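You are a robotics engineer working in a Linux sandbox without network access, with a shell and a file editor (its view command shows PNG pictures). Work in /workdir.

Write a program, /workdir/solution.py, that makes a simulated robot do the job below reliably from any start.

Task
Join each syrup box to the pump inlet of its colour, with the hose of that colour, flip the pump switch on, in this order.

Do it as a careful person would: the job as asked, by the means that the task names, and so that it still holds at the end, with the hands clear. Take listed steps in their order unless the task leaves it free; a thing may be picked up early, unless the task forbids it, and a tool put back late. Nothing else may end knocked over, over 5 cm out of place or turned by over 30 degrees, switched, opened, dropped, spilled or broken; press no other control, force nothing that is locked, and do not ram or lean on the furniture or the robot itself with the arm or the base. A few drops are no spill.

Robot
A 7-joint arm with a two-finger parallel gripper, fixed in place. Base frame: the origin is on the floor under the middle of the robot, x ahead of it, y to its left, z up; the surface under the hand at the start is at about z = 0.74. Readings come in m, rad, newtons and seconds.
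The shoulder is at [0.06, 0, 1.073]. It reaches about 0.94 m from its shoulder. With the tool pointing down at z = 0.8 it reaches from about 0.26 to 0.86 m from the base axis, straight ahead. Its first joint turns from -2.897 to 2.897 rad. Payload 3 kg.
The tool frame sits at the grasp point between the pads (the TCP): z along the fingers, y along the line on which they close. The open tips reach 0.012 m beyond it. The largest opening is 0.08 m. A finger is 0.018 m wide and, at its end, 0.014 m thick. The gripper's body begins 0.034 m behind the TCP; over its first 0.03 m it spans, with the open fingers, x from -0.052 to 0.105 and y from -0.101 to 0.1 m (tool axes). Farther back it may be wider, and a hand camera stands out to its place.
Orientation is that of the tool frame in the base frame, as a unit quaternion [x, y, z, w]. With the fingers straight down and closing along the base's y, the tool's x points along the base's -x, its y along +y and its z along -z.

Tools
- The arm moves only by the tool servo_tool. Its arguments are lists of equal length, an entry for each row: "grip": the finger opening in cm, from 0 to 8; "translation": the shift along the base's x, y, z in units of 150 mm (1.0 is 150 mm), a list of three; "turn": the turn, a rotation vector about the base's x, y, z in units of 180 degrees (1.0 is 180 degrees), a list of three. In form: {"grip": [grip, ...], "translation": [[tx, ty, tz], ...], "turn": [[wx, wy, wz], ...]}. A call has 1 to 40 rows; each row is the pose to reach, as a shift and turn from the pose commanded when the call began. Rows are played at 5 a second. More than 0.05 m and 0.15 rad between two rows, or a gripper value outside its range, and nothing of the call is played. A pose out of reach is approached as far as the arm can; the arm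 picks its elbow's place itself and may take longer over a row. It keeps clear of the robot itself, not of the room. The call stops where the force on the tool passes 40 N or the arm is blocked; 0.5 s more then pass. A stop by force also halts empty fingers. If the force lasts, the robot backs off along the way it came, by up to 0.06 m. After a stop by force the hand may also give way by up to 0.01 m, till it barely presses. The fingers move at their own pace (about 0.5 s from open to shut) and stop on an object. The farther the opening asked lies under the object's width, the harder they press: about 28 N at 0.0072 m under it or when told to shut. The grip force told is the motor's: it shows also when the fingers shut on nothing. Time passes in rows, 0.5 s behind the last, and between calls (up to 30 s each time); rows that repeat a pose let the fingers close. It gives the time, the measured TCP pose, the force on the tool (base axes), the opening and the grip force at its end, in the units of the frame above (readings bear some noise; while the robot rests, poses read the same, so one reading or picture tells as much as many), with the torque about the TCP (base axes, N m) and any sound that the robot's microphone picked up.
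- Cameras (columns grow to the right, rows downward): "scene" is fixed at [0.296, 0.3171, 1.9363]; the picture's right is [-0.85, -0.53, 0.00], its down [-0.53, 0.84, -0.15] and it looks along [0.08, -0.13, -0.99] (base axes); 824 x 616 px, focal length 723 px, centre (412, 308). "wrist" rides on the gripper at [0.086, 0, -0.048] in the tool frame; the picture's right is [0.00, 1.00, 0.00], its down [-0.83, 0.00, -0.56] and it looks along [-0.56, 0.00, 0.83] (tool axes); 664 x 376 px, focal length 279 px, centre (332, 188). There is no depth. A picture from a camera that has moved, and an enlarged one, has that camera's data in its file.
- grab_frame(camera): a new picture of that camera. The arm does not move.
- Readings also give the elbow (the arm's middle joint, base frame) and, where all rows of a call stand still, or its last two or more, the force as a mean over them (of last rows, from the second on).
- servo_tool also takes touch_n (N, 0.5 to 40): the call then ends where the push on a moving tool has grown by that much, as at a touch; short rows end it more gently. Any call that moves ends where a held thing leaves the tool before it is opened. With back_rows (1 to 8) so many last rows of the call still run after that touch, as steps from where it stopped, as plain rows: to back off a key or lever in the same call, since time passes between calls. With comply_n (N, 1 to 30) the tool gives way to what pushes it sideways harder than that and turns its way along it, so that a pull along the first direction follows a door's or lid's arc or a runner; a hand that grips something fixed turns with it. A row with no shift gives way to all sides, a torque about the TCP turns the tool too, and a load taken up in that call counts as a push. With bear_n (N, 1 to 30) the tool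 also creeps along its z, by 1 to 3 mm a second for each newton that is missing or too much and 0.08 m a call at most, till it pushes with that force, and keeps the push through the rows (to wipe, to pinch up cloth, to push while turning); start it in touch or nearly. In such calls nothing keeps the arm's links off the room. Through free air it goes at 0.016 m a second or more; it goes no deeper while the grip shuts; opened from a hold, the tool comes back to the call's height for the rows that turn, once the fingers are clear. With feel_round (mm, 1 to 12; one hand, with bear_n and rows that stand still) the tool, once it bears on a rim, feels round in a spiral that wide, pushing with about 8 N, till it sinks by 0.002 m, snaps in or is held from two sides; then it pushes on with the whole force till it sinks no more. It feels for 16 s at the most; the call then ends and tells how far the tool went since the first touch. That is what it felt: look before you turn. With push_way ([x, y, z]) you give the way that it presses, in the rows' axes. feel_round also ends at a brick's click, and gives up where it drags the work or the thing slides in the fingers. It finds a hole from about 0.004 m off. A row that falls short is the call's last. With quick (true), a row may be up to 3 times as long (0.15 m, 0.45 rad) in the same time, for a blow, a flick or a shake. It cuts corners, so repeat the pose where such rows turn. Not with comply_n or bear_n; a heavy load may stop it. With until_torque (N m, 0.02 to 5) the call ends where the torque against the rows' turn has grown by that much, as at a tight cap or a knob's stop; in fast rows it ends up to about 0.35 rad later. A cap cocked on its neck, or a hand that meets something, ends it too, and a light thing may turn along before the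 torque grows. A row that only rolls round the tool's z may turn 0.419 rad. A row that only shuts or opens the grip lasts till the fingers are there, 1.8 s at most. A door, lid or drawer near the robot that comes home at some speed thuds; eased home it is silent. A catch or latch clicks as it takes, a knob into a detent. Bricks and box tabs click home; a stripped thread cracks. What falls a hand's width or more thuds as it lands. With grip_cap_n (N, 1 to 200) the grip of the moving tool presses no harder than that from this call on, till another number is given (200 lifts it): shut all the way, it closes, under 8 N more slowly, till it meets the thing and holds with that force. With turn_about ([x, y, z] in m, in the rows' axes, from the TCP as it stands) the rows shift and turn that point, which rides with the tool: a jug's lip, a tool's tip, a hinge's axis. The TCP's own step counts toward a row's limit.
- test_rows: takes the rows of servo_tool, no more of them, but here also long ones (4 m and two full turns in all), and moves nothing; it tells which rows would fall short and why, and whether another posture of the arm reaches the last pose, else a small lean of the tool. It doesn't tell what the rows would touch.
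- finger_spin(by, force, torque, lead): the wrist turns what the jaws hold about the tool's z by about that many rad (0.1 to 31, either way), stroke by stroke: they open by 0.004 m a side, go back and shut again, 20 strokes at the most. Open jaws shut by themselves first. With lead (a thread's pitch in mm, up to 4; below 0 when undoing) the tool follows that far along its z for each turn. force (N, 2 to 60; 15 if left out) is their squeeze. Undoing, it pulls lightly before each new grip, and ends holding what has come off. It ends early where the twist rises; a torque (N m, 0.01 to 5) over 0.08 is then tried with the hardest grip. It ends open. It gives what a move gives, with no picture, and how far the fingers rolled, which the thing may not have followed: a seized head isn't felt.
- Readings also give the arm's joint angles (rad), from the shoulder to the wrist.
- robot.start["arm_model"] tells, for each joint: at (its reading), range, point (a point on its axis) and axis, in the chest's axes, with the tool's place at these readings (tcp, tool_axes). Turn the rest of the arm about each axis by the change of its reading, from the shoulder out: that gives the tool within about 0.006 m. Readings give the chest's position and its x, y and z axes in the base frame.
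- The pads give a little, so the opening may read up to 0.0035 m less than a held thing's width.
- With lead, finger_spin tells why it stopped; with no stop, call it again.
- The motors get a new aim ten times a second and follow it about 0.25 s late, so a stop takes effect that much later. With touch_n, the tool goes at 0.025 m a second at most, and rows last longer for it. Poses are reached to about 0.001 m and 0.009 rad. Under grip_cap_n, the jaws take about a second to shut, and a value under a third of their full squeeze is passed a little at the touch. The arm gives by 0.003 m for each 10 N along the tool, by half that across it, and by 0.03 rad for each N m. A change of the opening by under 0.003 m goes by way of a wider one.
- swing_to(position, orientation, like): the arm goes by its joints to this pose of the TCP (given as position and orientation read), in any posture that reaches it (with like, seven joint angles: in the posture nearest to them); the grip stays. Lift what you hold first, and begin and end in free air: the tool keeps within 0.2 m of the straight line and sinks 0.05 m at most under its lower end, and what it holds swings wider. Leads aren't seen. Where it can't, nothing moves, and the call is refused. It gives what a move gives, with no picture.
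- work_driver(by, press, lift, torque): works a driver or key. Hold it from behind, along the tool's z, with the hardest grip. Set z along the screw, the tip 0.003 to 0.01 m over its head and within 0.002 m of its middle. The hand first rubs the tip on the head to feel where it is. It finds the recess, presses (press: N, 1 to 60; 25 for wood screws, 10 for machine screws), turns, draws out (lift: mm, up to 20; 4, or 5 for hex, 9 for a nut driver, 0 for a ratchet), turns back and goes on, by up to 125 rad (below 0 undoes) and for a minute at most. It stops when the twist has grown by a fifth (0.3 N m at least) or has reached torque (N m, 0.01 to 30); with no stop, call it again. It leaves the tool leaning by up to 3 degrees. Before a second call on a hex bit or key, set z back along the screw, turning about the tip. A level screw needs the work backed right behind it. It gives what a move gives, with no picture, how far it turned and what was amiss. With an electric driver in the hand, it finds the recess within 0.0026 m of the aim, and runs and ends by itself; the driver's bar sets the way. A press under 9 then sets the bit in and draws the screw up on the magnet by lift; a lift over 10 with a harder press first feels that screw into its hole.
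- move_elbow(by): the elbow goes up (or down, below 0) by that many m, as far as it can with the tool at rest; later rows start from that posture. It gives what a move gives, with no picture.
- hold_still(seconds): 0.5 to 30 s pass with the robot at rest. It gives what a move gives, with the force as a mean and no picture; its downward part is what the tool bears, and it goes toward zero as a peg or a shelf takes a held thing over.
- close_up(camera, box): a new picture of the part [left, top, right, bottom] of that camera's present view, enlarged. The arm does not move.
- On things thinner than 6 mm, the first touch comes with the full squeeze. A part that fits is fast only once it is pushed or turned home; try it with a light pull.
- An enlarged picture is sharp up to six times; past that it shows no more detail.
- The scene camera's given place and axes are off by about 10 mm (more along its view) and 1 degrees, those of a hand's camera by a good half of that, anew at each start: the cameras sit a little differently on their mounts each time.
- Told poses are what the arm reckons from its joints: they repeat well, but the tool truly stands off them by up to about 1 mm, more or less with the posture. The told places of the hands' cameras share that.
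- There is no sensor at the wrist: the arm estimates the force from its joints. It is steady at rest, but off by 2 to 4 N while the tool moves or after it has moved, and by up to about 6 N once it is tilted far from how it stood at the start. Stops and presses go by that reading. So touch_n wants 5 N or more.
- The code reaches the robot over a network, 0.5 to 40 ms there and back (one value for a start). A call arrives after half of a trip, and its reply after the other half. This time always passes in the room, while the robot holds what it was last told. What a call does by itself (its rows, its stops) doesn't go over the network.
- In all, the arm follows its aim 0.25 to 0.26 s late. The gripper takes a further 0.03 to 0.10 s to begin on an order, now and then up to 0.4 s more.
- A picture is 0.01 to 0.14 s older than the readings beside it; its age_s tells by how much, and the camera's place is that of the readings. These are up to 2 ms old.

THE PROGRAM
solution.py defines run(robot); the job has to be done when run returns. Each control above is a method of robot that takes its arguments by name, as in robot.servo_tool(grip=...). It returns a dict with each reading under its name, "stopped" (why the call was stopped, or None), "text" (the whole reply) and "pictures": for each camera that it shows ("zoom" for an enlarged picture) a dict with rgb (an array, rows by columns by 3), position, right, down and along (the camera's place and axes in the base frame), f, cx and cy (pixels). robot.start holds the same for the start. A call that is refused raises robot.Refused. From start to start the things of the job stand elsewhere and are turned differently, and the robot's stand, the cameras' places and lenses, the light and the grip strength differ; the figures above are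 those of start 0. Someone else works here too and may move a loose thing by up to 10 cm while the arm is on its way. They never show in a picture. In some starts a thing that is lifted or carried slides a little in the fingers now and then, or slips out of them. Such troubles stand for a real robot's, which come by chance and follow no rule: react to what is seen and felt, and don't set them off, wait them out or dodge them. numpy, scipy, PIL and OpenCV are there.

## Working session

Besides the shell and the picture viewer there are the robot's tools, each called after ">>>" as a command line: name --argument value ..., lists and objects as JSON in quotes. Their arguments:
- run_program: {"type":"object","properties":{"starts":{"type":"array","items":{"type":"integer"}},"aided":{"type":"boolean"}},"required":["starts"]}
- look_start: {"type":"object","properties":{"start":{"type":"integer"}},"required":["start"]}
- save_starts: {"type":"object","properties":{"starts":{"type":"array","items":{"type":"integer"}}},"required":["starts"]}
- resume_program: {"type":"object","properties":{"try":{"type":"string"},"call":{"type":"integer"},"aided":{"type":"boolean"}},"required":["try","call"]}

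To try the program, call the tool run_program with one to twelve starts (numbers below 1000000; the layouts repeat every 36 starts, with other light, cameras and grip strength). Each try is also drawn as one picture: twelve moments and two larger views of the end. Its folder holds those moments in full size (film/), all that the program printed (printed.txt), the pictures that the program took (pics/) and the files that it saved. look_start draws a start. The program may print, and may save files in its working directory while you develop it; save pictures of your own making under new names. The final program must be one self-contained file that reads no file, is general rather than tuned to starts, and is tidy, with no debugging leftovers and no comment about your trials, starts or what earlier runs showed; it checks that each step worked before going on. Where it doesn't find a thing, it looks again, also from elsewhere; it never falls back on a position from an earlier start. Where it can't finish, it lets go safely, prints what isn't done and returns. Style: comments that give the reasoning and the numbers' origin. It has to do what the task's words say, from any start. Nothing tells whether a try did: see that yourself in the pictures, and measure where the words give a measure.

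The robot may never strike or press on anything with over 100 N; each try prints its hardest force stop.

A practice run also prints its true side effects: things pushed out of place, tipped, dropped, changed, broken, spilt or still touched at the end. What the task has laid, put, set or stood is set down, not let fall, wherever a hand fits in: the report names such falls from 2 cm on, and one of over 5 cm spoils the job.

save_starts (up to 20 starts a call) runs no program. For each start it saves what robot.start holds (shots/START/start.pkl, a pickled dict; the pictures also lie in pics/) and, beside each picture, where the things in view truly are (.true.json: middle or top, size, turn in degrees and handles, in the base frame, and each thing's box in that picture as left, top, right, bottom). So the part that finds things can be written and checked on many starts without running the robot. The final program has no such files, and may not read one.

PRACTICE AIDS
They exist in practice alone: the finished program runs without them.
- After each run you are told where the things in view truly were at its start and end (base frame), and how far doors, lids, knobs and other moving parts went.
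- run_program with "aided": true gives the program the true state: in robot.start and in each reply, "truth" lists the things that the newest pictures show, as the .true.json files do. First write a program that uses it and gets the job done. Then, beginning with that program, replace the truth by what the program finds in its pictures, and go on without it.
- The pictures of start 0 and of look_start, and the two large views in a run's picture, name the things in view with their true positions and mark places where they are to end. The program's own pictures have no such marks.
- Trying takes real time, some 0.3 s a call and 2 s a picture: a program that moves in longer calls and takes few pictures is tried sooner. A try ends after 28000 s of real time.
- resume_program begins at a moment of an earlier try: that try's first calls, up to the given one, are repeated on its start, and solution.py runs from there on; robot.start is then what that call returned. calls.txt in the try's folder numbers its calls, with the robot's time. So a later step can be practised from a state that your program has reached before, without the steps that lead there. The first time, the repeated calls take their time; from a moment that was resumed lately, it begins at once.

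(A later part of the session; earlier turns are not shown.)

```bash
cd /workdir && cat src/g_plan.py src/f_station.py
```

```text
# ------------------------------------------------------------------------------------- Choosing the next step
# Plans are compared by cost. A cost of about 1 stands for one drawback that may well spoil the step.

# The fingers lean toward a plug's tip, so that the hand's body stays clear of the pump and of the taller boxes.
# With much more than 30 degrees the camera would meet the table while the plug is picked up.
TILTS = {"inlet": np.radians(20), "box": np.radians(29)}
GRIP_BEHIND = 0.0125    # the TCP is so far behind a plug's middle: the finger tips then stop short of the port
OPENING = 0.026         # 5 mm to spare on each side of a plug, and yet narrow enough between hoses
CARRY = PORT_Z + 0.05   # a plug is carried over the joined hoses, and low enough to leave its own hose slack
HOSE_SPAN = 0.31        # how far a plug lies from the joined end of its wavy hose
# What the hand needs on the table: the open fingers, those round a plug, and the camera behind a plug.
FOOTPRINT = grid(np.linspace(-0.009, 0.009, 4), np.linspace(-0.026, 0.026, 9), [0.0])
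AROUND_PLUG = np.r_[FOOTPRINT - [0.0075, 0, 0], grid(np.linspace(-0.028, 0.022, 6), [0.0], [0.0])]
UNDER_CAMERA = grid([-0.137, -0.122, -0.107], [-0.012, 0, 0.012], [0.0])


def grips_at(points, yaws, tilt, behind=0.0):
    """Poses with the finger tips 1 mm over the table and the TCP so far behind these points."""
    yaws = np.asarray(yaws, float)
    poses = np.zeros(yaws.shape + (6,))
    poses[..., 0] = points[..., 0] - behind * np.cos(yaws)
    poses[..., 1] = points[..., 1] - behind * np.sin(yaws)
    poses[..., 2] = TABLE + 0.001 + 0.009 * np.sin(tilt) + 0.012 * np.cos(tilt)
    poses[..., 3], poses[..., 4] = yaws, tilt
    return poses


def about_face(poses, turned):
    """Where turned, the same lean of the fingers with the camera on the other side."""
    return np.where(np.asarray(turned)[..., None], poses * [1, 1, 1, 1, -1, -1] + [0, 0, 0, np.pi, 0, 0], poses)


def shortfall(value, wanted):
    """1 for none of what is wanted, falling to 0 for all of it."""
    return np.maximum(1 - value / wanted, 0)


def awkward(poses):
    """A cost for poses within 20 degrees of the last joint's ends, within 0.1 m of full reach, or cramped."""
    radius = np.linalg.norm(poses[..., :2] - SHOULDER[:2], axis=-1)
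    return (5 * np.maximum(abs(facing(poses) - np.radians(45)) - np.radians(145), 0)
            + 30 * np.maximum(radius - 0.76, 0) + 20 * cramp(poses))


class End:
    """A free end of a hose and the port that it belongs in. The root is the hose's other end. A plug that is not
    seen is a guess; it may be hanging over the table's edge."""

    def __init__(self, port, face, plug, root, seen, hanging=False):
        self.port, self.face, self.plug, self.root = port, face, plug, root
        self.seen, self.hanging = seen, hanging
        self.colour, self.kind = port
        self.turned = self.needs_turning(grips_at(plug.centre, plug.yaw, 0.0))

    def winding(self, poses):
        """The facing from which the hand turns the plug to its port the short way; the long way curls the hose."""
        return wrap(poses[..., 3] - self.face.yaw) + wrap(self.face.yaw - azimuth_of(poses))

    def needs_turning(self, poses):
        """The last joint turns only 119 degrees to the right. Beyond 90 the hand takes the plug with its camera
        ahead, which then passes over the pump; it could not pass over a box."""
        return (self.kind == "inlet") & (self.winding(poses) < np.radians(-90))

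    def grip(self, plug, tilt=None):
        return about_face(grips_at(plug.centre, plug.yaw, tilt or TILTS[self.kind], GRIP_BEHIND), self.turned)

    def journey(self):
        """The hand's rough way from the plug to the port."""
        pick = self.grip(self.plug)
        before, home = (about_face(pose_at(self.face.world([u, 0, z]), self.face.yaw, TILTS[self.kind]), self.turned)
                        for u, z in ((-0.075, CARRY), (-0.02, PORT_Z + PLUG_RADIUS)))
        return [pick, *steps_along([shifted(pick, (CARRY - pick[2]) * UP), before], 0.15, 0.7), home]


class Planner:
    """The hand is 0.2 m wide, so it cannot take a plug that lies near the boxes, nor one that lies against another
    hose or off the table. Such a hose is first taken wherever it lies free, and laid where its plug does."""
    MOVE_COST = 2.5  # a move gains less than a join, so any fair join goes first

    def __init__(self, arm, station):
        self.arm, self.station = arm, station
        # For each port the joins, the moves and the fetches from over the edge; and all places gripped so far.
        self.joins, self.moves, self.fallen, self.tried = Counter(), Counter(), Counter(), []
        self.random = np.random.default_rng(0)

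    def ends(self, table, colour):
        """The plugs are alike, so the outer end of a loose hose goes to the box and the inner one to the pump."""
        station, points = self.station, table.hoses[colour]
        anchor = station.anchor(colour)
        if len(points) < 100:  # a map has 40 points for each cm of hose
            return
        if anchor:
            roots = {"box" if anchor == "inlet" else "inlet": station.ports[colour, anchor].world([-0.04, 0, PORT_Z])}
        else:
            order = np.argsort(station.side_of(colour) * station.row.local(points)[:, 1])
            roots = {"box": np.median(points[order[:40]], 0), "inlet": np.median(points[order[-40:]], 0)}
        for kind, root in roots.items():
            port, face = (colour, kind), station.ports[colour, kind]
            last = np.median(points[np.argsort(table.lengths(colour, root)(points))[-40:]], 0)
            span = np.linalg.norm(last - root)
            plugs = [plug for plug in table.plugs[colour] if anchor or np.linalg.norm(plug.centre - root) > span / 2]
            if plugs:
                yield End(port, face, max(plugs, key=lambda plug: np.linalg.norm(plug.centre - root)), root, True)
                continue
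            yaw, off_table = bearing(last - root), station.row.local(last)[0] < station.edge + 0.01
            last = last + off_table * max(HOSE_SPAN - span, 0) * heading(yaw)
            yield End(port, face, Plug(last, yaw), root, False, off_table and span < HOSE_SPAN - 0.05)

    def burden(self, table, end):
        """How far out on this hose an unfinished one lies on it, as a share of its length: there the other shows
        in a break. The break at the plug's own ferrule does not count."""
        others = set(self.station.unfinished(1, self.station.side_of(end.colour))) - {end.colour}
        tree = cKDTree(np.vstack([end.root, *(table.hoses[colour] for colour in others)])[:, :2])
        covered = [point for point in table.breaks[end.colour]
                   if tree.query(point[:2])[0] < 0.003 and np.linalg.norm(point - end.plug.centre) > 0.035 * end.seen]
        return table.lengths(end.colour, end.root)(np.array([end.root, *covered])).max() / HOSE_SPAN

    def rank(self, table, end):
        """Loose hoses go first, from the table's edge inward and with their inlet ends, which draws each of them
        out of the others' way. Of second ends the uppermost goes first, since one from below would drag the others
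        into folds; then they follow from the outermost inlet inward, as their hoses lie in that order."""
        station = self.station
        if station.anchor(end.colour):
            slot = station.row.local(station.ports[end.colour, "inlet"].origin)[1]
            DBG.log('burden', end.port, round(self.burden(table, end), 2))
            return 8 + 4 * self.burden(table, end) + 10 * (INLET_SLOTS[-1] - abs(slot))
        lane = station.row.local((end.plug.centre + end.root) / 2)[0] - station.edge
        return 5 * lane + 5 * (end.kind == "box")

    def tries_at(self, point):
        return sum(np.linalg.norm(point[:2] - spot[:2]) < 0.012 for spot in self.tried)

    def choose(self, table, colours, may_move):
        """The end to work on and the way on which to move its hose, or None for that if its plug can be taken."""
        ranks = {end: self.rank(table, end) for colour in colours for end in self.ends(table, colour)}
        # A step that has been tried over and over waits for the others.
        plans = [(rank + 0.3 * self.joins[end.port] ** 2 + self.pick_cost(table, end), end, None)
                 for end, rank in ranks.items()]
        for end in sorted(ranks, key=ranks.get):
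            least = ranks[end] + 0.1 * self.moves[end.port] ** 2 + self.MOVE_COST
            if may_move and least < min(plan[0] for plan in plans):
                cost, way = (self.fetch if self.station.anchor(end.colour) else self.shift)(table, end)
                plans.append((least + 0.3 * cost, end, way))
        plans = [plan for plan in plans if plan[0] < (np.inf if may_move else self.MOVE_COST)]
        return min(plans, key=lambda plan: plan[0])[1:] if plans else (None, None)

    def pick_cost(self, table, end):
        """The cost of taking the plug as it lies. The map is good to about 3 mm, so that much room is the least."""
        if not end.seen:
            return np.inf
        station, plug = self.station, end.plug
        pose, spot = end.grip(plug), pose_at(plug.centre, plug.yaw, 0.0)
        clearance, beside = station.clearance(pose), table.room(end.colour, spot, AROUND_PLUG)
        inside = station.row.local(plug.centre)[0] - station.edge
        DBG.log('pick?', end.port, np.round(station.row.local(plug.centre) * 1e3), 'yaw %.0f facing %.0f' % (np.degrees(wrap(plug.yaw - station.row.yaw)), np.degrees(facing(pose))), 'turned' * int(end.turned), 'clear %.3f beside %.3f' % (clearance, beside), self.tries_at(plug.centre))
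        if (clearance < 0.005 or beside < 0.003 or inside < -0.005 or self.tries_at(plug.centre) > 1
                or (end.winding(pose) < np.radians(-115) and not end.turned)
                or not self.arm.reaches(raised(pose, CRUISE), pose)):
            return np.inf
        return (shortfall(beside, 0.008) + 10 * cramp(pose)
                + 0.3 * shortfall(table.room(end.colour, spot, UNDER_CAMERA), 0.005))

    def hose_grips(self, table, end):
        """Poses that take hold of this end's plug or of a plain piece of its hose, with their costs. Best is an
        upright hand square to a straight piece that lies on the table, clear of the other hoses."""
        station, colour, points = self.station, end.colour, table.hoses[end.colour]
        tree, holds, poses, costs = cKDTree(points[:, :2]), [], [], []
        if end.seen:
            holds = [(end.plug.world([x, 0, 0]), end.plug.yaw, 0.8, [0]) for x in (-0.008, 0.002, 0.012)]
        for seed in points[np.unique(np.round(points[:, :2] / 0.008), axis=0, return_index=True)[1]]:
            middle = points[tree.query_ball_point(seed[:2], 0.008)].mean(0)
            # A piece twice as long as a finger is wide; a bend or a second strand makes it too broad.
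            piece = points[tree.query_ball_point(middle[:2], 0.018)]
            if len(piece) < 20:
                continue
            spreads, axes = np.linalg.eigh(np.cov(piece[:, :2].T))
            width, length = np.sqrt(12 * abs(spreads))
            if width < 0.015 and length > 0.026:
                holds.append((middle, bearing(axes[:, 1]), 60 * width, [-20, 0, 20]))
        for middle, yaw, cost, skews in holds:
            for way, skew, tilt in grid([0, np.pi], np.radians(skews), np.radians([0, 25])):
                pose = grips_at(middle, yaw + way + skew, tilt, 0.007 * tilt)
                pose[2] = max(pose[2], middle[2] - 0.003)
                poses.append(pose)
                costs.append(cost + 15 * (middle[2] - TABLE) + abs(skew) + tilt + self.tries_at(middle))
        poses, costs = np.reshape(poses, (-1, 6)), np.array(costs)
        if len(poses):
            beside = table.room(colour, poses, FOOTPRINT)
            costs += shortfall(beside, 0.008) + 2 * (beside < 0.003) + awkward(poses)
            costs += 2 * shortfall(station.row.local(poses[:, :3])[:, 0] - station.edge, 0.008)
            costs[station.clearance(poses) < 0.006] = np.inf
        return poses, costs

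    def landing_costs(self, table, end, centres, yaws):
        """How badly the plug would lie at these places for being taken. A hose that is let go springs back by
        some centimetres, so that much room is asked for. Each further move chooses a little more at random."""
        picks = grips_at(centres, yaws, TILTS[end.kind], GRIP_BEHIND)
        picks = about_face(picks, end.needs_turning(picks))
        return (3 * shortfall(self.station.clearance(picks), 0.03) + awkward(picks)
                + 3 * shortfall(table.room(end.colour, grips_at(centres, yaws, 0.0), AROUND_PLUG), 0.04) ** 1.5
                + 2 * shortfall(self.station.row.local(centres)[:, 0] - self.station.edge, 0.06)
                + 0.1 * self.moves[end.port] * self.random.standard_normal(len(centres)))

    def first_open(self, plans):
        """The cheapest of these (cost, way) that is clear and within reach."""
        for cost, way in sorted(plans, key=lambda plan: plan[0])[:40]:
            if (cost < np.inf and self.station.clearance(np.array(steps_along(way, 0.02, 0.2))).min() > 0.005
                    and self.arm.reaches(raised(way[0], CRUISE), *way)):
                DBG.shift(self.station, cost, way)
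                return cost, way
        return np.inf, None

    def shift(self, table, end):
        """Draws a loose hose over the table as a whole, to where the plug at this end lies free. The hose is stiff
        enough to be reckoned as rigid."""
        station, row, plug = self.station, self.station.row, end.plug
        points = table.hoses[end.colour][::20]
        # Another loose hose that touches this one may come along.
        own = cKDTree(table.hoses[end.colour][:, :2])
        towed = [table.hoses[other][::20] for other in HUES if len(table.hoses[other]) and not station.anchor(other)
                 and np.sort(own.query(table.hoses[other][:, :2])[0])[:10].max() < 0.004]
        u, v, turns = grid(np.arange(station.edge + 0.04, -0.08, 0.01),
                           row.local(plug.centre)[1] + np.arange(-0.2, 0.21, 0.02),
                           np.radians([0, 10, -10, 25, -25, 50, -50])).T
        centres = row.world(np.c_[u, v, np.full(len(u), plug.centre[2])])
        body, convoy = (spun(np.vstack([*part, plug.centre]) - plug.centre, turns) + centres[:, None]
                        for part in ([points], towed))
        length = np.linalg.norm(centres - plug.centre, axis=1)
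        inward = station.side_of(end.colour) * (row.local(plug.centre)[1] - v)
        # Wanted: a short but real move, not toward the other side's hoses, with all of it on the table (whose
        # ends are 0.64 m from the pump's middle) and off the boxes.
        costs = (self.landing_costs(table, end, centres, plug.yaw + turns)
                 + 2 * abs(turns) + 3 * length + 2 * (length < 0.02) + 30 * np.maximum(inward, 0)
                 + shortfall(row.local(body)[..., 0].min(1) - station.edge, 0.03)
                 + shortfall(row.local(convoy)[..., 0].min(1) - station.edge, 0.03)
                 + 40 * np.maximum(abs(row.local(body)[..., 1]).max(1) - 0.58, 0)
                 + 0.5 * shortfall(station.gap(body).min(1), 0.015))
        best = np.argsort(costs)[:100]
        grips, grip_costs = self.hose_grips(table, end)
        # The nearer the grip is to the plug, the surer the plug follows it.
        grip_costs += 6 * np.linalg.norm(grips[:, :3] - plug.centre, axis=1) + 0.2 * abs(wrap(grips[:, 3] - row.yaw))
        plans = []
        for k in np.argsort(grip_costs)[:80]:
            grip = grips[k]
            goals = np.tile(grip, (len(best), 1))
            goals[:, :2] = (centres[best] + spun(grip[:3] - plug.centre, turns[best])[:, 0])[:, :2]
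            goals[:, 3] += turns[best]
            along = (goals[:, :3] - grip[:3]) @ row.axes[:, 1]
            # A piece of over 0.15 m that is pushed ahead of the fingers veers off.
            ahead = (np.sign(along)[:, None] * ((points - grip[:3]) @ row.axes[:, 1])).max(1)
            total = (grip_costs[k] + costs[best] + awkward(goals) + 60 * abs(along) * np.maximum(ahead - 0.15, 0)
                     + 0.7 * shortfall(table.room(end.colour, goals, FOOTPRINT), 0.005)
                     + shortfall(row.local(goals[:, :3])[:, 0] - station.edge, 0.02))
            for j in np.argsort(total)[:2]:
                # Lifted over its neighbours, the hose goes mostly lengthwise first, to get out from among them.
                corner = shifted(grip + 0.3 * (goals[j] - grip), 0.4 * along[j] * row.axes[:, 1])
                way = [grip, *(shifted(pose, 0.02 * UP) for pose in (grip, corner, goals[j])), goals[j]]
                plans.append((total[j], way))
                DBG.note(way, end, centres[best[j]], plug.yaw + turns[best[j]])
        return self.first_open(plans)

    def fetch(self, table, end):
        """Lifts a hose that is joined at one end, swings it round that end and lays it along the table. The spoke
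        runs from the joined end to the grip, and the tail from there to the plug."""
        station, row, root = self.station, self.station.row, end.root
        toward = np.sign((station.ports[end.port].origin - root) @ row.axes[:, 1])
        sides, angles, bends = grid([1, -1], np.radians([35, 45, 55, 65, 75]), np.radians([0, 15, 30, 45])).T
        outward = row.yaw + np.pi
        spokes, tails = outward - sides * angles, outward - sides * (angles + bends)
        # A hanging tail has bends that are not seen. Each time it falls off again, it is turned farther in.
        extra = end.hanging * np.radians(15 + 25 * (self.fallen[end.port] % 3))
        grips, grip_costs = self.hose_grips(table, end)
        # At rest the hose's waves shorten it by up to 15 %. The farther out the grip, the shorter the loose tail.
        spans = np.maximum(np.linalg.norm(grips[:, :3] - root, axis=1), 0.85 * table.lengths(end.colour, root)(grips))
        grip_costs = np.where(spans > 0.13, grip_costs + 8 * np.maximum(0.28 - spans, 0)
                              + 25 * np.maximum(0.19 - spans, 0), np.inf)
        plans = []
        for k in np.argsort(grip_costs)[:60]:
            # The spoke stays 4 % slack on the table and 8 % in the air, since 11 N would pull the plug out.
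            grip, span = grips[k], 0.96 * spans[k]
            tail = np.linalg.norm(end.plug.centre - grip[:3]) if end.seen else max(HOSE_SPAN - spans[k], 0.03)
            now = end.plug.yaw if end.hanging else bearing(end.plug.world([0.03 * end.seen, 0, 0]) - grip[:3])
            goals = np.tile(grip, (len(tails), 1))
            goals[:, :3] = root + np.sqrt(span ** 2 - 0.03 ** 2) * spun([1.0, 0, 0], spokes)[:, 0]
            goals[:, 2] = grips_at(root, 0.0, grip[4])[2]
            goals[:, 3] += wrap(tails - now) - sides * extra
            centres = goals[:, :3] + tail * spun([1.0, 0, 0], tails)[:, 0]
            # Wanted: the plug 0.14 m before the boxes, where the hand fits, in a new place and on its port's side.
            total = (grip_costs[k] + self.landing_costs(table, end, centres, tails) + awkward(goals)
                     + 15 * abs(row.local(centres)[:, 0] + 0.14) + abs(bends - np.radians(25))
                     + 2 * end.seen * shortfall(np.linalg.norm(centres - end.plug.centre, axis=1), 0.05)
                     + (4 if end.kind == "box" else 1) * (sides != toward)
                     + 0.5 * shortfall(table.room(end.colour, goals, FOOTPRINT), 0.005))
            total[station.clearance(goals) < 0.008] = np.inf
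            # The tail droops under its plug, so the hand goes high and tips it up, both in step with its length.
            hub = np.r_[root[:2], TABLE + 0.04 + 0.75 * tail]
            radius = np.sqrt(max((0.96 * span) ** 2 - (hub[2] - PORT_Z) ** 2, 0.06 ** 2))
            first, leaning = bearing(grip[:3] - root), turn(np.cross(heading(now), UP), 3.3 * tail) @ attitude(grip)
            for j in np.argsort(total)[:2]:
                arch = [pose_of(hub + radius * heading(first + share * wrap(spokes[j] - first)),
                                turn(UP, share * (goals[j, 3] - grip[3])) @ leaning) for share in np.linspace(0, 1, 4)]
                way = [grip, shifted(grip, 0.02 * UP), *arch, shifted(goals[j], 0.02 * UP), goals[j]]
                plans.append((total[j], way))
                DBG.note(way, end, centres[j], tails[j])
        return self.first_open(plans)


# --------------------------------------------------------------------------------------- Measuring the station

class Station:
    """What is known of the pump and the boxes. A port is (colour, "inlet" or "box"); its frame lies under its
    middle with x into it."""

    def __init__(self, row):
        self.row, self.edge = row, None
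        self.ports, self.seated = {}, set()

    def solids(self, plugs=False):
        """Blocks, each as (frame, near end, far end, half width, top)."""
        solids = [(self.row, 0, PUMP_DEPTH, PUMP_HALF, PUMP_TOP)]
        solids += [(face, 0, BOX_DEPTH, BOX_HALF, BOX_TOP) for (_, kind), face in self.ports.items() if kind == "box"]
        if plugs:
            # A joined plug stands out by its body, its ferrule and a stiff bit of hose.
            solids += [(self.ports[port], -0.045, 0, 0.009, PORT_Z + 0.009) for port in self.seated]
        return solids

    def gap(self, points, plugs=True):
        gap = np.inf
        for frame, near, far, half, top in self.solids(plugs):
            u, v, z = np.moveaxis(frame.local(points), -1, 0)
            gap = np.minimum(gap, np.maximum(np.maximum(near - u, u - far), np.maximum(abs(v) - half, z - top)))
        return gap

    def clearance(self, poses, plugs=True):
        return self.gap(hand_at(poses[..., :3], attitude(poses)), plugs).min(-1)

    def pose(self, u, v, z, yaw, tilt):
        """A pose given in the row's frame, with its angles in degrees."""
        return pose_at(self.row.world([u, v, z]), self.row.yaw + np.radians(yaw), np.radians(tilt))

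    def anchor(self, colour):
        """The kind of port in which this hose is already joined, or None."""
        return next((kind for kind in ("inlet", "box") if (colour, kind) in self.seated), None)

    def side_of(self, colour):
        return np.sign(self.row.local(self.ports[colour, "box"].origin)[1])

    def colours(self, side):
        return [colour for colour, kind in self.ports if kind == "box" and self.side_of(colour) == side]

    def unfinished(self, fewest, side):
        """The colours of one side whose hoses have at least so many free ends."""
        return [colour for colour in self.colours(side)
                if sum((colour, kind) not in self.seated for kind in ("inlet", "box")) >= fewest]


class Eyes:
    """The hand camera, with its white and its true place on the mount once they are measured."""

    def __init__(self, robot, arm):
        self.robot, self.arm = robot, arm
        self.white, self.mount = None, np.zeros(6)
        self.lens = View(robot.start["pictures"]["wrist"])
        start = arm.pose
        self.lens_origin = (self.lens.told_origin - start[:3]) @ attitude(start)
        self.lens_axes = attitude(start).T @ self.lens.told_axes

    def look(self):
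        return View(self.robot.grab_frame(camera="wrist")["pictures"]["wrist"], self.white, self.mount)

    def look_at(self, points, margin):
        """A view of the points and this margin round them, enlarged up to five times; six is the sharp limit."""
        pose, lens = self.arm.pose, self.lens
        lens.told_origin = pose[:3] + attitude(pose) @ self.lens_origin
        lens.told_axes = attitude(pose) @ self.lens_axes
        lens.remount(self.mount)
        pixels = lens.project(np.atleast_2d(points))
        spare = margin * lens.f / np.linalg.norm(np.atleast_2d(points).mean(0) - lens.origin)
        size = lens.size * np.clip(((np.ptp(pixels, axis=0) + 2 * spare) / lens.size).max(), 0.2, 1)
        corner = np.clip((pixels.max(0) + pixels.min(0) - size) / 2, 0, lens.size - size)
        reply = self.robot.close_up(camera="wrist", box=[int(x) for x in (*corner, *(corner + size))])
        return View(reply["pictures"]["zoom"], self.white, self.mount)


def locate_row(robot, eyes):
    """While the arm hides too much of the row for half the full score, it moves and both cameras look again."""
    views = [View(picture) for picture in robot.start["pictures"].values()]
    for azimuth in np.radians([0, 45, -45, 0]):
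        score, row = find_row(views)
        if score > 1.2:
            return row
        eyes.arm.go(pose_at(0.4 * heading(azimuth) + 1.2 * UP, azimuth, 0.0))
        views += [eyes.look(), View(robot.grab_frame(camera="scene")["pictures"]["scene"])]
    raise Trouble("the pump and the boxes were not found")


def calibrate(eyes, station, aside):
    """The camera is told up to 6 mm and 0.6 degrees off, and a plug must meet its port within about 1 mm. So the
    camera's mount and the pump's place are fitted together to the inlets' rings, seen from four unlike poses."""
    sightings = []
    for u, v, *rest in ((-0.07, 0, 0.97, 0, -15), (-0.12, -0.1, 0.95, 40, 5), (-0.12, 0.1, 0.95, -40, 5),
                        (-0.10, 0, 0.86, 0, 15)):
        eyes.arm.go_near(station.pose(u, v + aside, *rest))
        if eyes.white is None:
            view = eyes.look()
            table = station.row.world(grid(np.linspace(-0.19, -0.06, 20), np.linspace(-0.25, 0.25, 50), [TABLE]))
            eyes.white = np.median(view.sample(view.rgb, table), 0)
        view = eyes.look_at(station.row.world([[0, -PUMP_HALF, PORT_Z], [0, PUMP_HALF, PORT_Z]]), 0.035)
        rings = find_rings(view, station.row, INLET_RING, (-0.05, 0.05), (-0.15, 0.15), count=6)
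        sightings += [(view, *ring) for ring in rings if ring[0] and len(ring[2]) > 35]
    centres = {colour: [face.origin for _, seen, face, _ in sightings if seen == colour] for colour in HUES}
    if min(map(len, centres.values())) < 2:
        raise Trouble("not all inlets were found")
    centres = {colour: np.median(found, 0) for colour, found in centres.items()}
    order = sorted(HUES, key=lambda colour: station.row.local(centres[colour])[1])
    slots = dict(zip(order, INLET_SLOTS))

    def inlet(values, colour):
        return Frame(Frame(values[6:8], values[8]).world([0, slots[colour], 0]), values[8])

    def misfit(values):
        errors = [values[:6] / np.repeat([0.01, 0.02], 3)]
        for view, colour, _, pixels in sightings:
            view.remount(values[:6])
            errors.append(ring_misfit(view, pixels, inlet(values, colour), INLET_RING))
        return np.concatenate(errors)

    guess = np.r_[np.zeros(6), np.mean(list(centres.values()), 0)[:2], station.row.yaw]
    result = least_squares(misfit, guess, loss="soft_l1", f_scale=0.3, x_scale=1e-3)
    DBG.log('cal', len(sightings), np.round(result.x[:3] * 1e3, 1), np.round(np.degrees(result.x[3:6]), 2), result.x[6:], np.median(abs(result.fun)), eyes.white)
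    if np.median(abs(result.fun)) > 0.4:
        raise Trouble("the inlets do not fit one pump")
    eyes.mount, station.row = result.x[:6], Frame(result.x[6:8], result.x[8])
    station.ports.update({(colour, "inlet"): inlet(result.x, colour) for colour in HUES})


def measure_boxes(eyes, station, side):
    """Finds the three spouts on one side of the pump, from up to three places. The boxes are loose, so each is
    sought up to 11 cm out of line and askew."""
    row, found = station.row, {}
    for u, v, z in ((-0.12, 0.26, 0.95), (-0.16, 0.33, 0.95), (-0.09, 0.2, 0.94)):
        eyes.arm.go_near(station.pose(u, side * v, z, 0, 10))
        view = eyes.look_at(row.world([[0, side * 0.15, PORT_Z], [0, side * 0.45, PORT_Z]]), 0.03)
        for colour, face, pixels in find_rings(view, row, BOX_RING, (-0.11, 0.03), sorted((side * 0.14, side * 0.48)),
                                               side * np.radians([0, 20]), count=4):
            if colour and colour not in found and len(pixels) > 35:
                fit = least_squares(lambda p: ring_misfit(view, pixels, Frame(p[:2], p[2]), BOX_RING),
                                    [*face.origin[:2], face.yaw], loss="soft_l1", f_scale=0.2, x_scale=1e-3)
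                if np.median(abs(fit.fun)) < 0.3:
                    found[colour] = Frame(fit.x[:2], fit.x[2])
                DBG.log('box', colour, len(pixels), np.round(row.local([*fit.x[:2], 0])[:2], 4), 'yaw %.1f' % np.degrees(fit.x[2] - row.yaw), 'med %.2f' % np.median(abs(fit.fun)))
        station.ports.update({(colour, "box"): face for colour, face in found.items()})
        # A joined plug may hide its ring.
        joined = {colour for colour in station.colours(side) if (colour, "box") in station.seated}
        if len(joined.union(found)) >= 3:
            return
    raise Trouble("not all boxes were found")


def survey(eyes, station, side, aside):
    """Maps one half of the table. From 0.3 m up a view spans 0.7 m of it, and the two views lie apart both along
    and across the row, so that a hose in any direction shows its height."""
    views = []
    places = [station.pose(-0.17, side * (0.14 + aside), 1.03, 0, -13),
              station.pose(-0.08, side * (0.28 + aside), 1.03, 0, -25)]
    for pose in sorted(places, key=lambda pose: np.linalg.norm(pose[:3] - eyes.arm.aim[:3])):
        eyes.arm.go_near(pose)
        views.append(eyes.look())
    if station.edge is None:
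        station.edge = find_edge(views, station.row)
        DBG.log('edge', station.edge)
    table = TableMap(views, station)
    DBG.map(table, station)
    return table
```

```bash
cd /workdir && cat src/e_map.py src/dbg.py; cat build.sh final.sh st.sh ms.sh mkres.py
```

```text
# -------------------------------------------------------------------------------------------- Plugs and hoses

class Plug:
    """The coloured body of a plug; its x axis points to the tip."""

    def __init__(self, centre, yaw, pitch=0.0):
        self.centre, self.yaw, self.pitch = np.array(centre, float), yaw, pitch
        self.axes = turn(UP, yaw) @ turn((0, -1, 0), pitch)

    def world(self, local):
        return np.asarray(local, float) @ self.axes.T + self.centre

    def borders(self, eye):
        """Where the body's colour ends as seen from over one end (the far rim, the near ferrule and the two
        sides): points, ways along the border and ways out of it, in the plug's axes."""
        x, y, z = (eye - self.centre) @ self.axes
        front, grazing = np.arctan2(z, y), np.arccos(BODY_RADIUS / np.hypot(y, z))
        axis, half, borders = np.array([-np.sign(x), 0, 0]), PLUG_HALF - 0.0005, []
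        for angle in front + np.linspace(-1.1, 1.1, 11):
            spoke = np.array([0, np.cos(angle), np.sin(angle)])
            borders += [(half * axis + BODY_RADIUS * spoke, np.cross(axis, spoke), axis),
                        (-half * axis + FERRULE_RADIUS * spoke, np.cross(axis, spoke), -axis)]
        for angle, x in grid([front - grazing, front + grazing], np.linspace(-0.012, 0.012, 11)):
            spoke = np.array([0, np.cos(angle), np.sin(angle)])
            borders.append((x * axis + BODY_RADIUS * spoke, axis, spoke))
        return np.swapaxes(borders, 0, 1)


def fit_plug(views, colour, plug):
    """Fits the plug's outline to close views, seeking each border within 7 mm at first and 1 mm at last.
    None unless over half of the 44 border points agree to 0.5 mm."""
    scales = [view.f / np.linalg.norm(plug.centre - view.origin) / 1000 for view in views]
    # In the hand's shadow orange passes for brown.
    kin = [LABELS[other] for other in HUES if HUES[other] == HUES[colour]]
    masks = [np.float32(np.isin(view.labels(int(2 * scale) | 1), kin)) for view, scale in zip(views, scales)]
    for span in (7.0, 5.0, 3.0, 1.5, 1.0):
        found = []
        for view, mask, scale in zip(views, masks, scales):
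            points, along, out = plug.borders(view.origin)
            pixels = view.project(plug.world(points))
            along, out = [view.project(plug.world(points + 1e-4 * way)) - pixels for way in (along, out)]
            normals = along[:, ::-1] * [1, -1] / np.linalg.norm(along, axis=1, keepdims=True)
            normals *= np.sign((normals * out).sum(1, keepdims=True))
            steps = np.linspace(-span, span, 57) * scale
            lines = pixels[:, None] + normals[:, None] * steps[:, None]
            inside = cv2.remap(mask, np.float32(lines - 0.5), None, cv2.INTER_LINEAR) > 0.5
            distance = np.where(inside[:, :-1] & ~inside[:, 1:], abs(steps[:-1]), np.inf)
            good = np.isfinite(distance.min(1))
            border = (lines[:, :-1] + lines[:, 1:])[good, distance[good].argmin(1)] / 2
            found.append((view, points[good], border, normals[good] / scale))

        def misfit(values):
            # Where the views leave it open, the plug lies level on the table, to within 4 mm and 0.2 rad.
            trial = Plug(values[:3], *values[3:])
            return np.concatenate([[(values[2] - TABLE - PLUG_RADIUS) / 0.004, values[4] / 0.2]]
                                  + [((view.project(trial.world(points)) - border) * normals).sum(1)
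                                     for view, points, border, normals in found])

        fit = least_squares(misfit, [*plug.centre, plug.yaw, plug.pitch], loss="cauchy", f_scale=span / 3,
                            x_scale=[1e-3] * 3 + [0.05] * 2, max_nfev=20)
        plug = Plug(fit.x[:3], *fit.x[3:])
    agreeing = (abs(fit.fun) < 0.5).sum() / len(views)
    DBG.log('fit', colour, np.round(fit.x[:3], 4), np.round(np.degrees(fit.x[3:]), 1), 'agree', agreeing)
    # A plug can slope only as far as its middle is off the table.
    slope = max(plug.centre[2] - TABLE - BODY_RADIUS, 0) / PLUG_HALF
    return Plug(plug.centre, plug.yaw, np.clip(plug.pitch, -slope, slope)) if agreeing > 22 else None


def find_edge(views, row):
    """The u of the table's front edge: the sharpest change along the row that both views put at the same place.
    Only what lies at the table's height does that."""
    depths, line = np.arange(-0.31, -0.17, 0.001), np.arange(-0.1, 0.1, 0.002)
    strengths = []
    for view in views:
        points = grid(depths, line + row.local(view.origin)[1], [TABLE]).reshape(len(depths), -1, 3)
        profile = np.median(view.sample(view.image, row.world(points)), 1)
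        strengths.append(np.linalg.norm(profile[4:] - profile[:-4], axis=1))
    return depths[2 + np.min(strengths, 0).argmax()]


class Sheet:
    """One picture laid flat on the table in 1 mm cells, each coloured cell at the height at which a second
    picture agrees with it."""
    CORNER, SHAPE = np.array([-0.29, -0.66]), (400, 1320)  # the whole table before the row, in its frame
    HEIGHTS = np.arange(0.004, 0.053, 0.004)               # from a hose on the table to one at the ports' height

    def __init__(self, views, labels, station):
        (view, other), row = views, station.row
        self.row = row
        u, v = (np.arange(count) / 1000 + corner for count, corner in zip(self.SHAPE, self.CORNER))
        flat = row.world(grid(u, v, [TABLE + PLUG_RADIUS])).reshape(*self.SHAPE, 3)
        self.labels = view.sample(labels[0], flat, cv2.INTER_NEAREST)
        self.labels[u < station.edge - 0.02] = UNSEEN
        cells = self.labels > BARE
        own, rays = self.labels[cells], flat[cells] - view.origin
        best, self.points = np.full(len(own), -np.inf), flat
        agreement, points = np.zeros(self.SHAPE, np.float32), flat[cells]
        weight = cv2.blur(np.float32(cells), (11, 11))[cells]
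        for height in self.HEIGHTS:
            level = view.origin + rays * (TABLE + height - view.origin[2]) / rays[:, 2:]
            seen = other.pick(labels[1], level)
            # A place that the other view has hidden counts half. Where heights tie, the table wins.
            agreement[cells] = np.where(seen == own, 1.0, 0.5 * (seen != BARE))
            score = cv2.blur(agreement, (11, 11))[cells] / weight - 5 * abs(height - PLUG_RADIUS)
            points[score > best], best = level[score > best], np.maximum(score, best)
        self.points[cells] = points
        self.labels[cells] = np.where(best > 0.25, own, UNSEEN)

    def pieces(self, colour):
        """Points on each unbroken piece of a hose, 2 mm apart."""
        # Colour fringes are under 3 mm wide, and specks smaller than a hose's cross-section.
        cells = cv2.morphologyEx(np.uint8(self.labels == LABELS[colour]), cv2.MORPH_OPEN, disc(3))
        count, parts, sizes, _ = cv2.connectedComponentsWithStats(cells)
        return [self.points[::2, ::2][parts[::2, ::2] == k] for k in range(1, count) if sizes[k, cv2.CC_STAT_AREA] > 50]

    def plugs(self, colour):
        """A 13 mm disc fits into a plug of 16 by 30 mm, but not into the 8 mm hose."""
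        cells = np.uint8(self.labels == LABELS[colour])
        thick = cv2.morphologyEx(cv2.morphologyEx(cells, cv2.MORPH_CLOSE, disc(5)), cv2.MORPH_OPEN, disc(13))
        count, parts = cv2.connectedComponents(thick)
        strand = self.points[(cells > 0) & (cv2.dilate(thick, disc(7)) == 0)][:, :2]
        for part in range(1, count):
            centre = self.points[(parts == part) & (cells > 0)].mean(0)
            spreads, axes = np.linalg.eigh(np.cov(self.row.axes[:2, :2] @ np.argwhere(parts == part).T / 1000))
            width, length = np.sqrt(12 * spreads)  # the sides of a rectangle with these variances
            if not (0.021 < length < 0.044 and 0.011 < width < 0.022 and centre[2] < TABLE + 0.026):
                continue
            # The hose leaves the rear end, past the bare 10 mm ferrule.
            ahead, astern = [(np.linalg.norm(strand - centre[:2] - way * 0.033 * axes[:, 1], axis=1) < 0.011).sum()
                             for way in (1, -1)]
            if max(ahead, astern) > 15 + 1.5 * min(ahead, astern):
                yield Plug(centre, bearing(axes[:, 1] * np.sign(astern - ahead)))


def breaks_between(pieces):
    """The middles of the gaps in a hose. Another that crosses it at only 5 degrees hides 8 cm of it."""
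    for one, other in combinations(pieces, 2):
        gaps, nearest = cKDTree(one[:, :2]).query(other[:, :2])
        if gaps.min() < 0.08:
            yield (one[nearest[gaps.argmin()]] + other[gaps.argmin()]) / 2


class TableMap:
    """For each colour, points on its hose, the breaks in it and its free plugs, from two views."""

    def __init__(self, views, station):
        self.views = views
        labels = [view.labels() for view in views]
        # The labels and spouts have the hoses' colours, so the boxes and the pump are blanked out.
        for view, image in zip(views, labels):
            for frame, near, far, half, top in station.solids():
                corners = frame.world(grid([near - 0.005, far], [-half - 0.004, half + 0.004], [TABLE, top + 0.004]))
                outline = cv2.convexHull(np.clip(view.project(corners), -9e3, 9e3).astype(np.int32))
                cv2.fillConvexPoly(image, outline, UNSEEN)
        sheets = [Sheet(views[::way], labels[::way], station) for way in (1, -1)]
        self.hoses, self.breaks, self.plugs = {}, {}, {}
        for colour in HUES:
            first, second = (sheet.pieces(colour) for sheet in sheets)
            self.hoses[colour], self.plugs[colour] = np.vstack([np.zeros((0, 3)), *first, *second]), []
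            self.breaks[colour] = [*breaks_between(first), *breaks_between(second)]
            for plug in (plug for sheet in sheets for plug in sheet.plugs(colour)):
                known = [other.centre for other in self.plugs[colour]]
                known += [station.ports[port].world([-0.025, 0, PORT_Z]) for port in station.seated]
                if all(np.linalg.norm(plug.centre - centre) > 0.02 for centre in known):
                    self.plugs[colour].append(plug)
        self.others = {colour: cKDTree(np.concatenate([self.hoses[other] for other in HUES if other != colour])[:, :2])
                       for colour in HUES}

    def lengths(self, colour, root):
        """The length of hose from its root on, as a function of places on it."""
        nodes = np.unique(np.round(np.vstack([root, self.hoses[colour]])[:, :2] / 0.005), axis=0) * 0.005
        tree, hops = cKDTree(nodes), np.linalg.norm(nodes[:, None] - nodes, axis=-1)
        # Long hops count for more, so a hidden stretch is bridged only where no way leads round.
        order, before = dijkstra(hops * (1 + hops / 0.012), indices=tree.query(root[:2])[1], return_predecessors=True)
        lengths = np.zeros(len(nodes))
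        for k in np.argsort(order)[1:]:
            lengths[k] = lengths[before[k]] + hops[k, before[k]]
        return lambda points: lengths[tree.query(points[..., :2])[1]]

    def room(self, colour, poses, shape):
        """How far a flat shape that rides with each pose stays from the hoses of other colours, up to 4 cm."""
        points = (spun(shape, poses[..., 3]) + poses[..., None, :3])[..., :2]
        return np.minimum(self.others[colour].query(points, distance_upper_bound=0.04)[0].min(-1), 0.04)


import pickle as _pk
class DBG:
    n = 0
    rings = []
    verbose = True
    @staticmethod
    def arm(a):
        l = a.reply
        if DBG.verbose:
            p = a.pose
            DBG.log('  t%.1f' % l['t'], np.round(p[:3], 4).tolist(), np.round(np.degrees(p[3:]), 1).tolist(), 'F', l['wrist_force'], 'w', l['gripper_width'], 'q', np.round(l['joint angles'], 1).tolist(), (l['stopped'] or '')[:75], l.get('heard', ''), l.get('the tool went since the first touch', ''), *[v for k, v in l.items() if 'out of reach' in k])
    @staticmethod
    def log(*a):
        with open('log.txt', 'a') as f: print(*a, file=f)
    @staticmethod
    def save(name, obj):
        _pk.dump(obj, open('d%03d_%s.pkl' % (DBG.n, name), 'wb')); DBG.n += 1


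def _dbgdraw(table, station):
    cols = {'red': (0, 0, 255), 'brown': (30, 60, 110), 'orange': (0, 140, 255), 'yellow': (0, 220, 220), 'green': (0, 170, 0), 'blue': (255, 80, 0)}
    row = station.row; v = table.views[0]
    side = np.sign(np.mean([row.local(w.origin)[1] for w in table.views]))
    v0 = 0.58 if side > 0 else 0.2
    pts = row.world(grid(0.03 - np.arange(330) / 1000, v0 - np.arange(780) / 1000, [0.748])).reshape(330, 780, 3)
    real = np.clip(v.sample(v.image, pts)[..., ::-1] * 190, 0, 255).astype(np.uint8)
    im = np.full((330, 780, 3), 235, np.uint8); im[int((0.03 - station.edge) * 1000):] = 170
    def cell(p):
        l = row.local(p); return int((v0 - l[1]) * 1000), int((0.03 - l[0]) * 1000)
    for c in LABELS:
        for p in table.hoses[c]:
            w = min(max(p[2] - 0.75, 0) / 0.05, 0.7); x, y = cell(p)
            if 0 <= x < 779 and 0 <= y < 329: im[y:y + 2, x:x + 2] = np.array(cols[c]) * (1 - w) + 235 * w
    for c in LABELS:
        for p in table.plugs[c]:
            cv2.arrowedLine(im, cell(p.centre), cell(p.centre + 0.035 * heading(p.yaw)), (0, 0, 0), 2)
            cv2.putText(im, '%d' % round((p.centre[2] - TABLE) * 1000), cell(p.centre + 0.012 * row.axes[:, 0]), 0, 0.45, (0, 0, 0), 1)
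    for f in station.ports.values(): cv2.line(im, cell(f.world([0, -0.015, 0])), cell(f.world([0, 0.015, 0])), (0, 0, 0), 2)
    DBG.cell = cell
    return real, im
def _dbgmap(table, station):
    DBG.last = 'm%03d.png' % DBG.n; DBG.pair = _dbgdraw(table, station); v = table.views[0]
    cv2.imwrite(DBG.last, np.hstack(DBG.pair))
    DBG.log('MAP m%03d' % DBG.n)
    DBG.save('map', ([dict(rgb=v.rgb, position=v.told_origin, right=v.told_axes[:, 0], down=v.told_axes[:, 1], along=v.told_axes[:, 2], f=v.f, cx=v.centre[0], cy=v.centre[1]) for v in table.views], v.white, DBG.eyes.mount, (station.row.origin, station.row.yaw), station.edge, {k: (f.origin, f.yaw) for k, f in station.ports.items()}, set(station.seated)))
DBG.map = _dbgmap


def _dbghand(job, name):
    P = job.robot.close_up(camera='wrist', box=[249, 270, 415, 364])['pictures']['zoom']
    cv2.imwrite('h%03d_%s.png' % (DBG.n, name), P['rgb'][::2, ::2, ::-1]); DBG.n += 1
DBG.hand = _dbghand



def _dbgboth(job, name):
    P = job.robot.grab_frame(camera='wrist')['pictures']['wrist']['rgb']
    sc = View(job.robot.start['pictures']['scene']); c = sc.project(job.arm.aim[:3] * [1, 1, 0] + 0.78 * UP)
    x, y = int(np.clip(c[0] - 165, 0, 824 - 330)), int(np.clip(c[1] - 123, 0, 616 - 247))
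    Q = job.robot.close_up(camera='scene', box=[x, y, x + 330, y + 247])['pictures']['zoom']['rgb']
    cv2.imwrite('b%03d_%s.jpg' % (DBG.n, name), np.hstack([P, cv2.resize(Q, (503, 376))])[..., ::-1]); DBG.n += 1
DBG.both = _dbgboth

DBG.notes = {}
DBG.note = lambda way, *a: DBG.notes.__setitem__(id(way), (way, a))
DBG.plans = lambda p: None
DBG.trouble = lambda: DBG.log('TROUBLE', __import__('sys').exc_info()[1])
DBG.end = lambda job: print(dict(Counter(job.arm.sounds)))
def _dbgshift(st, cost, way):
    end, centre, yaw = DBG.notes[id(way)][1]; DBG.notes.clear()
    row = st.row; L = lambda p: np.round(row.local(p[:3])[:2] * 1e3); A = lambda a: round(np.degrees(wrap(a - row.yaw)))
    grip, goal = way[0], way[-1]
    DBG.log('fetch?' if len(way) > 5 else 'shift?', end.port, 'seen' if end.seen else 'GUESS', 'cost %.1f' % cost, 'plug', L(end.plug.centre), A(end.plug.yaw), 'to', L(centre), A(yaw), 'grip', L(grip), A(grip[3]), round(np.degrees(grip[4])), 'z%.0f' % ((grip[2] - TABLE) * 1e3), 'to', L(goal), A(goal[3]))
    if hasattr(DBG, 'pair'):
        im = DBG.pair[0]
        cv2.arrowedLine(im, DBG.cell(grip[:3]), DBG.cell(goal[:3]), (255, 0, 255), 1)
        cv2.line(im, DBG.cell(grip[:3] + 0.026 * heading(grip[3] + np.pi / 2)), DBG.cell(grip[:3] - 0.026 * heading(grip[3] + np.pi / 2)), (255, 0, 255), 2)
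        cv2.arrowedLine(im, DBG.cell(centre), DBG.cell(centre + 0.03 * heading(yaw)), (255, 255, 0), 2)
        cv2.imwrite(DBG.last, np.hstack(DBG.pair))
DBG.shift = _dbgshift

def _dbgfit(views, plug, fitted):
    ims = []
    for v in views:
        im = np.clip(v.image[..., ::-1] * 200, 0, 255).astype(np.uint8).copy()
        p = fitted or plug
        for q in v.project(p.world(p.borders(v.origin)[0])): cv2.circle(im, (int(q[0]), int(q[1])), 1, (0, 255, 0) if fitted else (255, 0, 255), -1)
        ims.append(im[:, 144:520])
    cv2.imwrite('f%03d.jpg' % DBG.n, np.hstack(ims)); DBG.n += 1
DBG.fit = _dbgfit
#!/bin/sh
cat src/a_base.py src/b_row.py src/c_arm.py src/e_map.py src/f_station.py src/g_plan.py src/h_job.py src/dbg.py "$@" > solution.py
python3 -c "import ast;ast.parse(open('solution.py').read())"
#!/bin/sh
cat src/a_base.py src/b_row.py src/c_arm.py src/e_map.py src/f_station.py src/g_plan.py src/h_job.py | grep -v '^ *DBG\.' > solution.py
python3 -c "import ast;ast.parse(open('solution.py').read())"; grep -c DBG solution.py; awk 'length>120{print FILENAME": "FNR": "length}' solution.py; python3 -m pyflakes solution.py 2>/dev/null; wc solution.py
#!/bin/sh
# one line for each run: the steps in short
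for d in "$@"; do echo "${d##*/}: $(grep '^SPREAD\|^HOOKED\|^COMB\|^JOIN\|^MOVE\|^TROUBLE\|^FEEL\|^LOST\|^push\|^swing by rows\|^refused\|^not shown\|thud\|^SEATED' $d/log.txt | sed "s/^  t.*thud.*/THUD/; s/^SEATED.*/+/; s/JOIN ('\(...\)[a-z]*', '\(.\).*/J\1.\2/; s/COMB ('\(...\)[a-z]*', '\(.\).*/c\1.\2/; s/^SPREAD.*/spread/; s/MOVE ('\(...\)[a-z]*', '\(.\).*/m\1.\2/; s/^TROUBLE \(.*\)/[\1]/; s/^push.*/push/; s/^refused.*/refused/" | awk '$0!="refused"||p!=$0{print} {p=$0}' | sed 's/the fingers came down on something/down on sth/; s/swing by rows/rows/' | tr '\n' ' ' | sed 's/ +/+/g')"; done
#!/bin/sh
# ms.sh RUNDIR n n n : the real halves of these maps
d=$1; shift
python3 - "$d" "$@" <<'PY'
import sys,cv2,glob,os
from mont import mont
d=sys.argv[1]; fs=[f'{d}/m{int(n):03d}.png' for n in sys.argv[2:]] or sorted(glob.glob(d+'/m*.png'))
mont([cv2.imread(f)[:,:780] for f in fs],3,520,'tmp/m.png',[os.path.basename(f)[:4] for f in fs])
PY
# mkres.py RUNDIR MAPNUMBER 'python body' : builds solution.py that resumes with the station of that map; prints the call number
import sys,pickle,base64,re,os
d,n,body=sys.argv[1],int(sys.argv[2]),sys.argv[3]
pics,*rest=pickle.load(open(f'{d}/d{n:03d}_map.pkl','rb'))
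k=int(re.search(r'start(\d+)',d).group(1))%36
s=pickle.load(open(f'shots/{k}/start.pkl','rb'))
blob=base64.b64encode(pickle.dumps((rest,{x:s[x] for x in ('arm_model','chest position','chest axes')}))).decode()
open('tmp/res.py','w').write(f'''
def run(robot):
    import base64
    (white,mount,row,edge,ports,seated),model=_pk.loads(base64.b64decode("{blob}"))
    robot.start.update(robot.hold_still(seconds=0.5)); robot.start.update(model)
    robot.start["pictures"]={{c:robot.grab_frame(camera=c)["pictures"][c] for c in ("wrist","scene")}}
    job=Job(robot); job.eyes.white,job.eyes.mount=white,mount
    st=Station(Frame(*row)); st.edge=edge; st.ports={{k:Frame(*v) for k,v in ports.items()}}; st.seated=seated
    job.station,job.arm.gap,job.planner=st,st.gap,Planner(job.arm,st); job.arm.grip=OPENING
'''+''.join('    '+l+'\n' for l in body.split(';'))+'    print(len(st.seated),job.arm.sounds)\n')
os.system('./build.sh tmp/res.py')
L=open(d+'/log.txt').read().split('\n'); i=L.index('MAP m%03d'%n)
t=next(float(l.split()[0][1:]) for l in L[i::-1] if l.startswith('  t'))
print([l.split()[0] for l in open(d+'/calls.txt') if float(l.split()[1])<=t+0.01 and 'swing' in l or 'servo' in l and float(l.split()[1])<=t+0.01][-1],t)
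```

```bash
cd /workdir && ls runs | tail -30; ls runs/*035*55 2>/dev/null | head -50; cat t_w.py; grep -h '^TROUBLE' runs/03[0-5]*/log.txt | sort | uniq -c | sort -rn; ls runs/*/b*released.jpg | wc -l
```

```text
025_start66
026_start102
026_start141
026_start47
026_start51
026_start54
026_start75
027_start141
028_start141
029_start141
030_start141
031_start111
031_start43
031_start45
031_start50
031_start56
031_start58
031_start65
031_start72
032_start45
033_start45
034_start45
035_start147
035_start48
035_start49
035_start52
035_start53
035_start55
035_start57
035_start81
b010_down.jpg
b011_released.jpg
b017_down.jpg
b018_released.jpg
b024_down.jpg
b025_released.jpg
b031_down.jpg
b032_released.jpg
b038_spread.jpg
b039_spread.jpg
b040_spread.jpg
b042_spread.jpg
b043_spread.jpg
b044_spread.jpg
b046_down.jpg
b047_released.jpg
b049_down.jpg
b050_released.jpg
b057_down.jpg
b058_released.jpg
b060_down.jpg
b061_released.jpg
b067_released.jpg
b069_down.jpg
b070_released.jpg
b074_down.jpg
b075_released.jpg
b081_down.jpg
b082_released.jpg
b084_down.jpg
b085_released.jpg
b101_down.jpg
b102_hooked.jpg
b103_hooked.jpg
b104_released.jpg
b106_down.jpg
b107_released.jpg
calls.txt
d000_map.pkl
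d004_map.pkl
d005_map.pkl
d009_map.pkl
d012_map.pkl
d016_map.pkl
d019_map.pkl
d023_map.pkl
d026_map.pkl
d030_map.pkl
d033_map.pkl
d037_map.pkl
import re,glob,sys
for d in sorted(glob.glob('runs/03[15]_start*')+glob.glob('runs/026_start*')):
    L=open(d+'/log.txt').read().split('\n'); out=[]
    for i,l in enumerate(L):
        if l.startswith('MOVE'):
            w=None;prev=1;res='';
            for m in L[i+1:]:
                if m.startswith('MAP'): break
                if m.startswith('TROUBLE'): res='H' if 'held' in m else 'x' if 'alone' in m else ''
                r=re.search(r' w ([\d.e-]+)',m)
                if r and w is None and float(r.group(1))<0.02: w=float(r.group(1))
            if w is not None: out.append('%.1f%s%s'%(w*1e3,'' if 'box' in l else 'i',res))
    print(d[5:],' '.join(out))
     24 TROUBLE the fingers came down on something
     16 TROUBLE the plug lies too steeply
     16 TROUBLE the hose was held back
      4 TROUBLE the fingers did not close on the hose alone
      4 TROUBLE a pose is out of reach
      3 TROUBLE the plug did not latch
      2 TROUBLE the plug is not where it was seen
      1 TROUBLE the hand is caught in a hose
488
```

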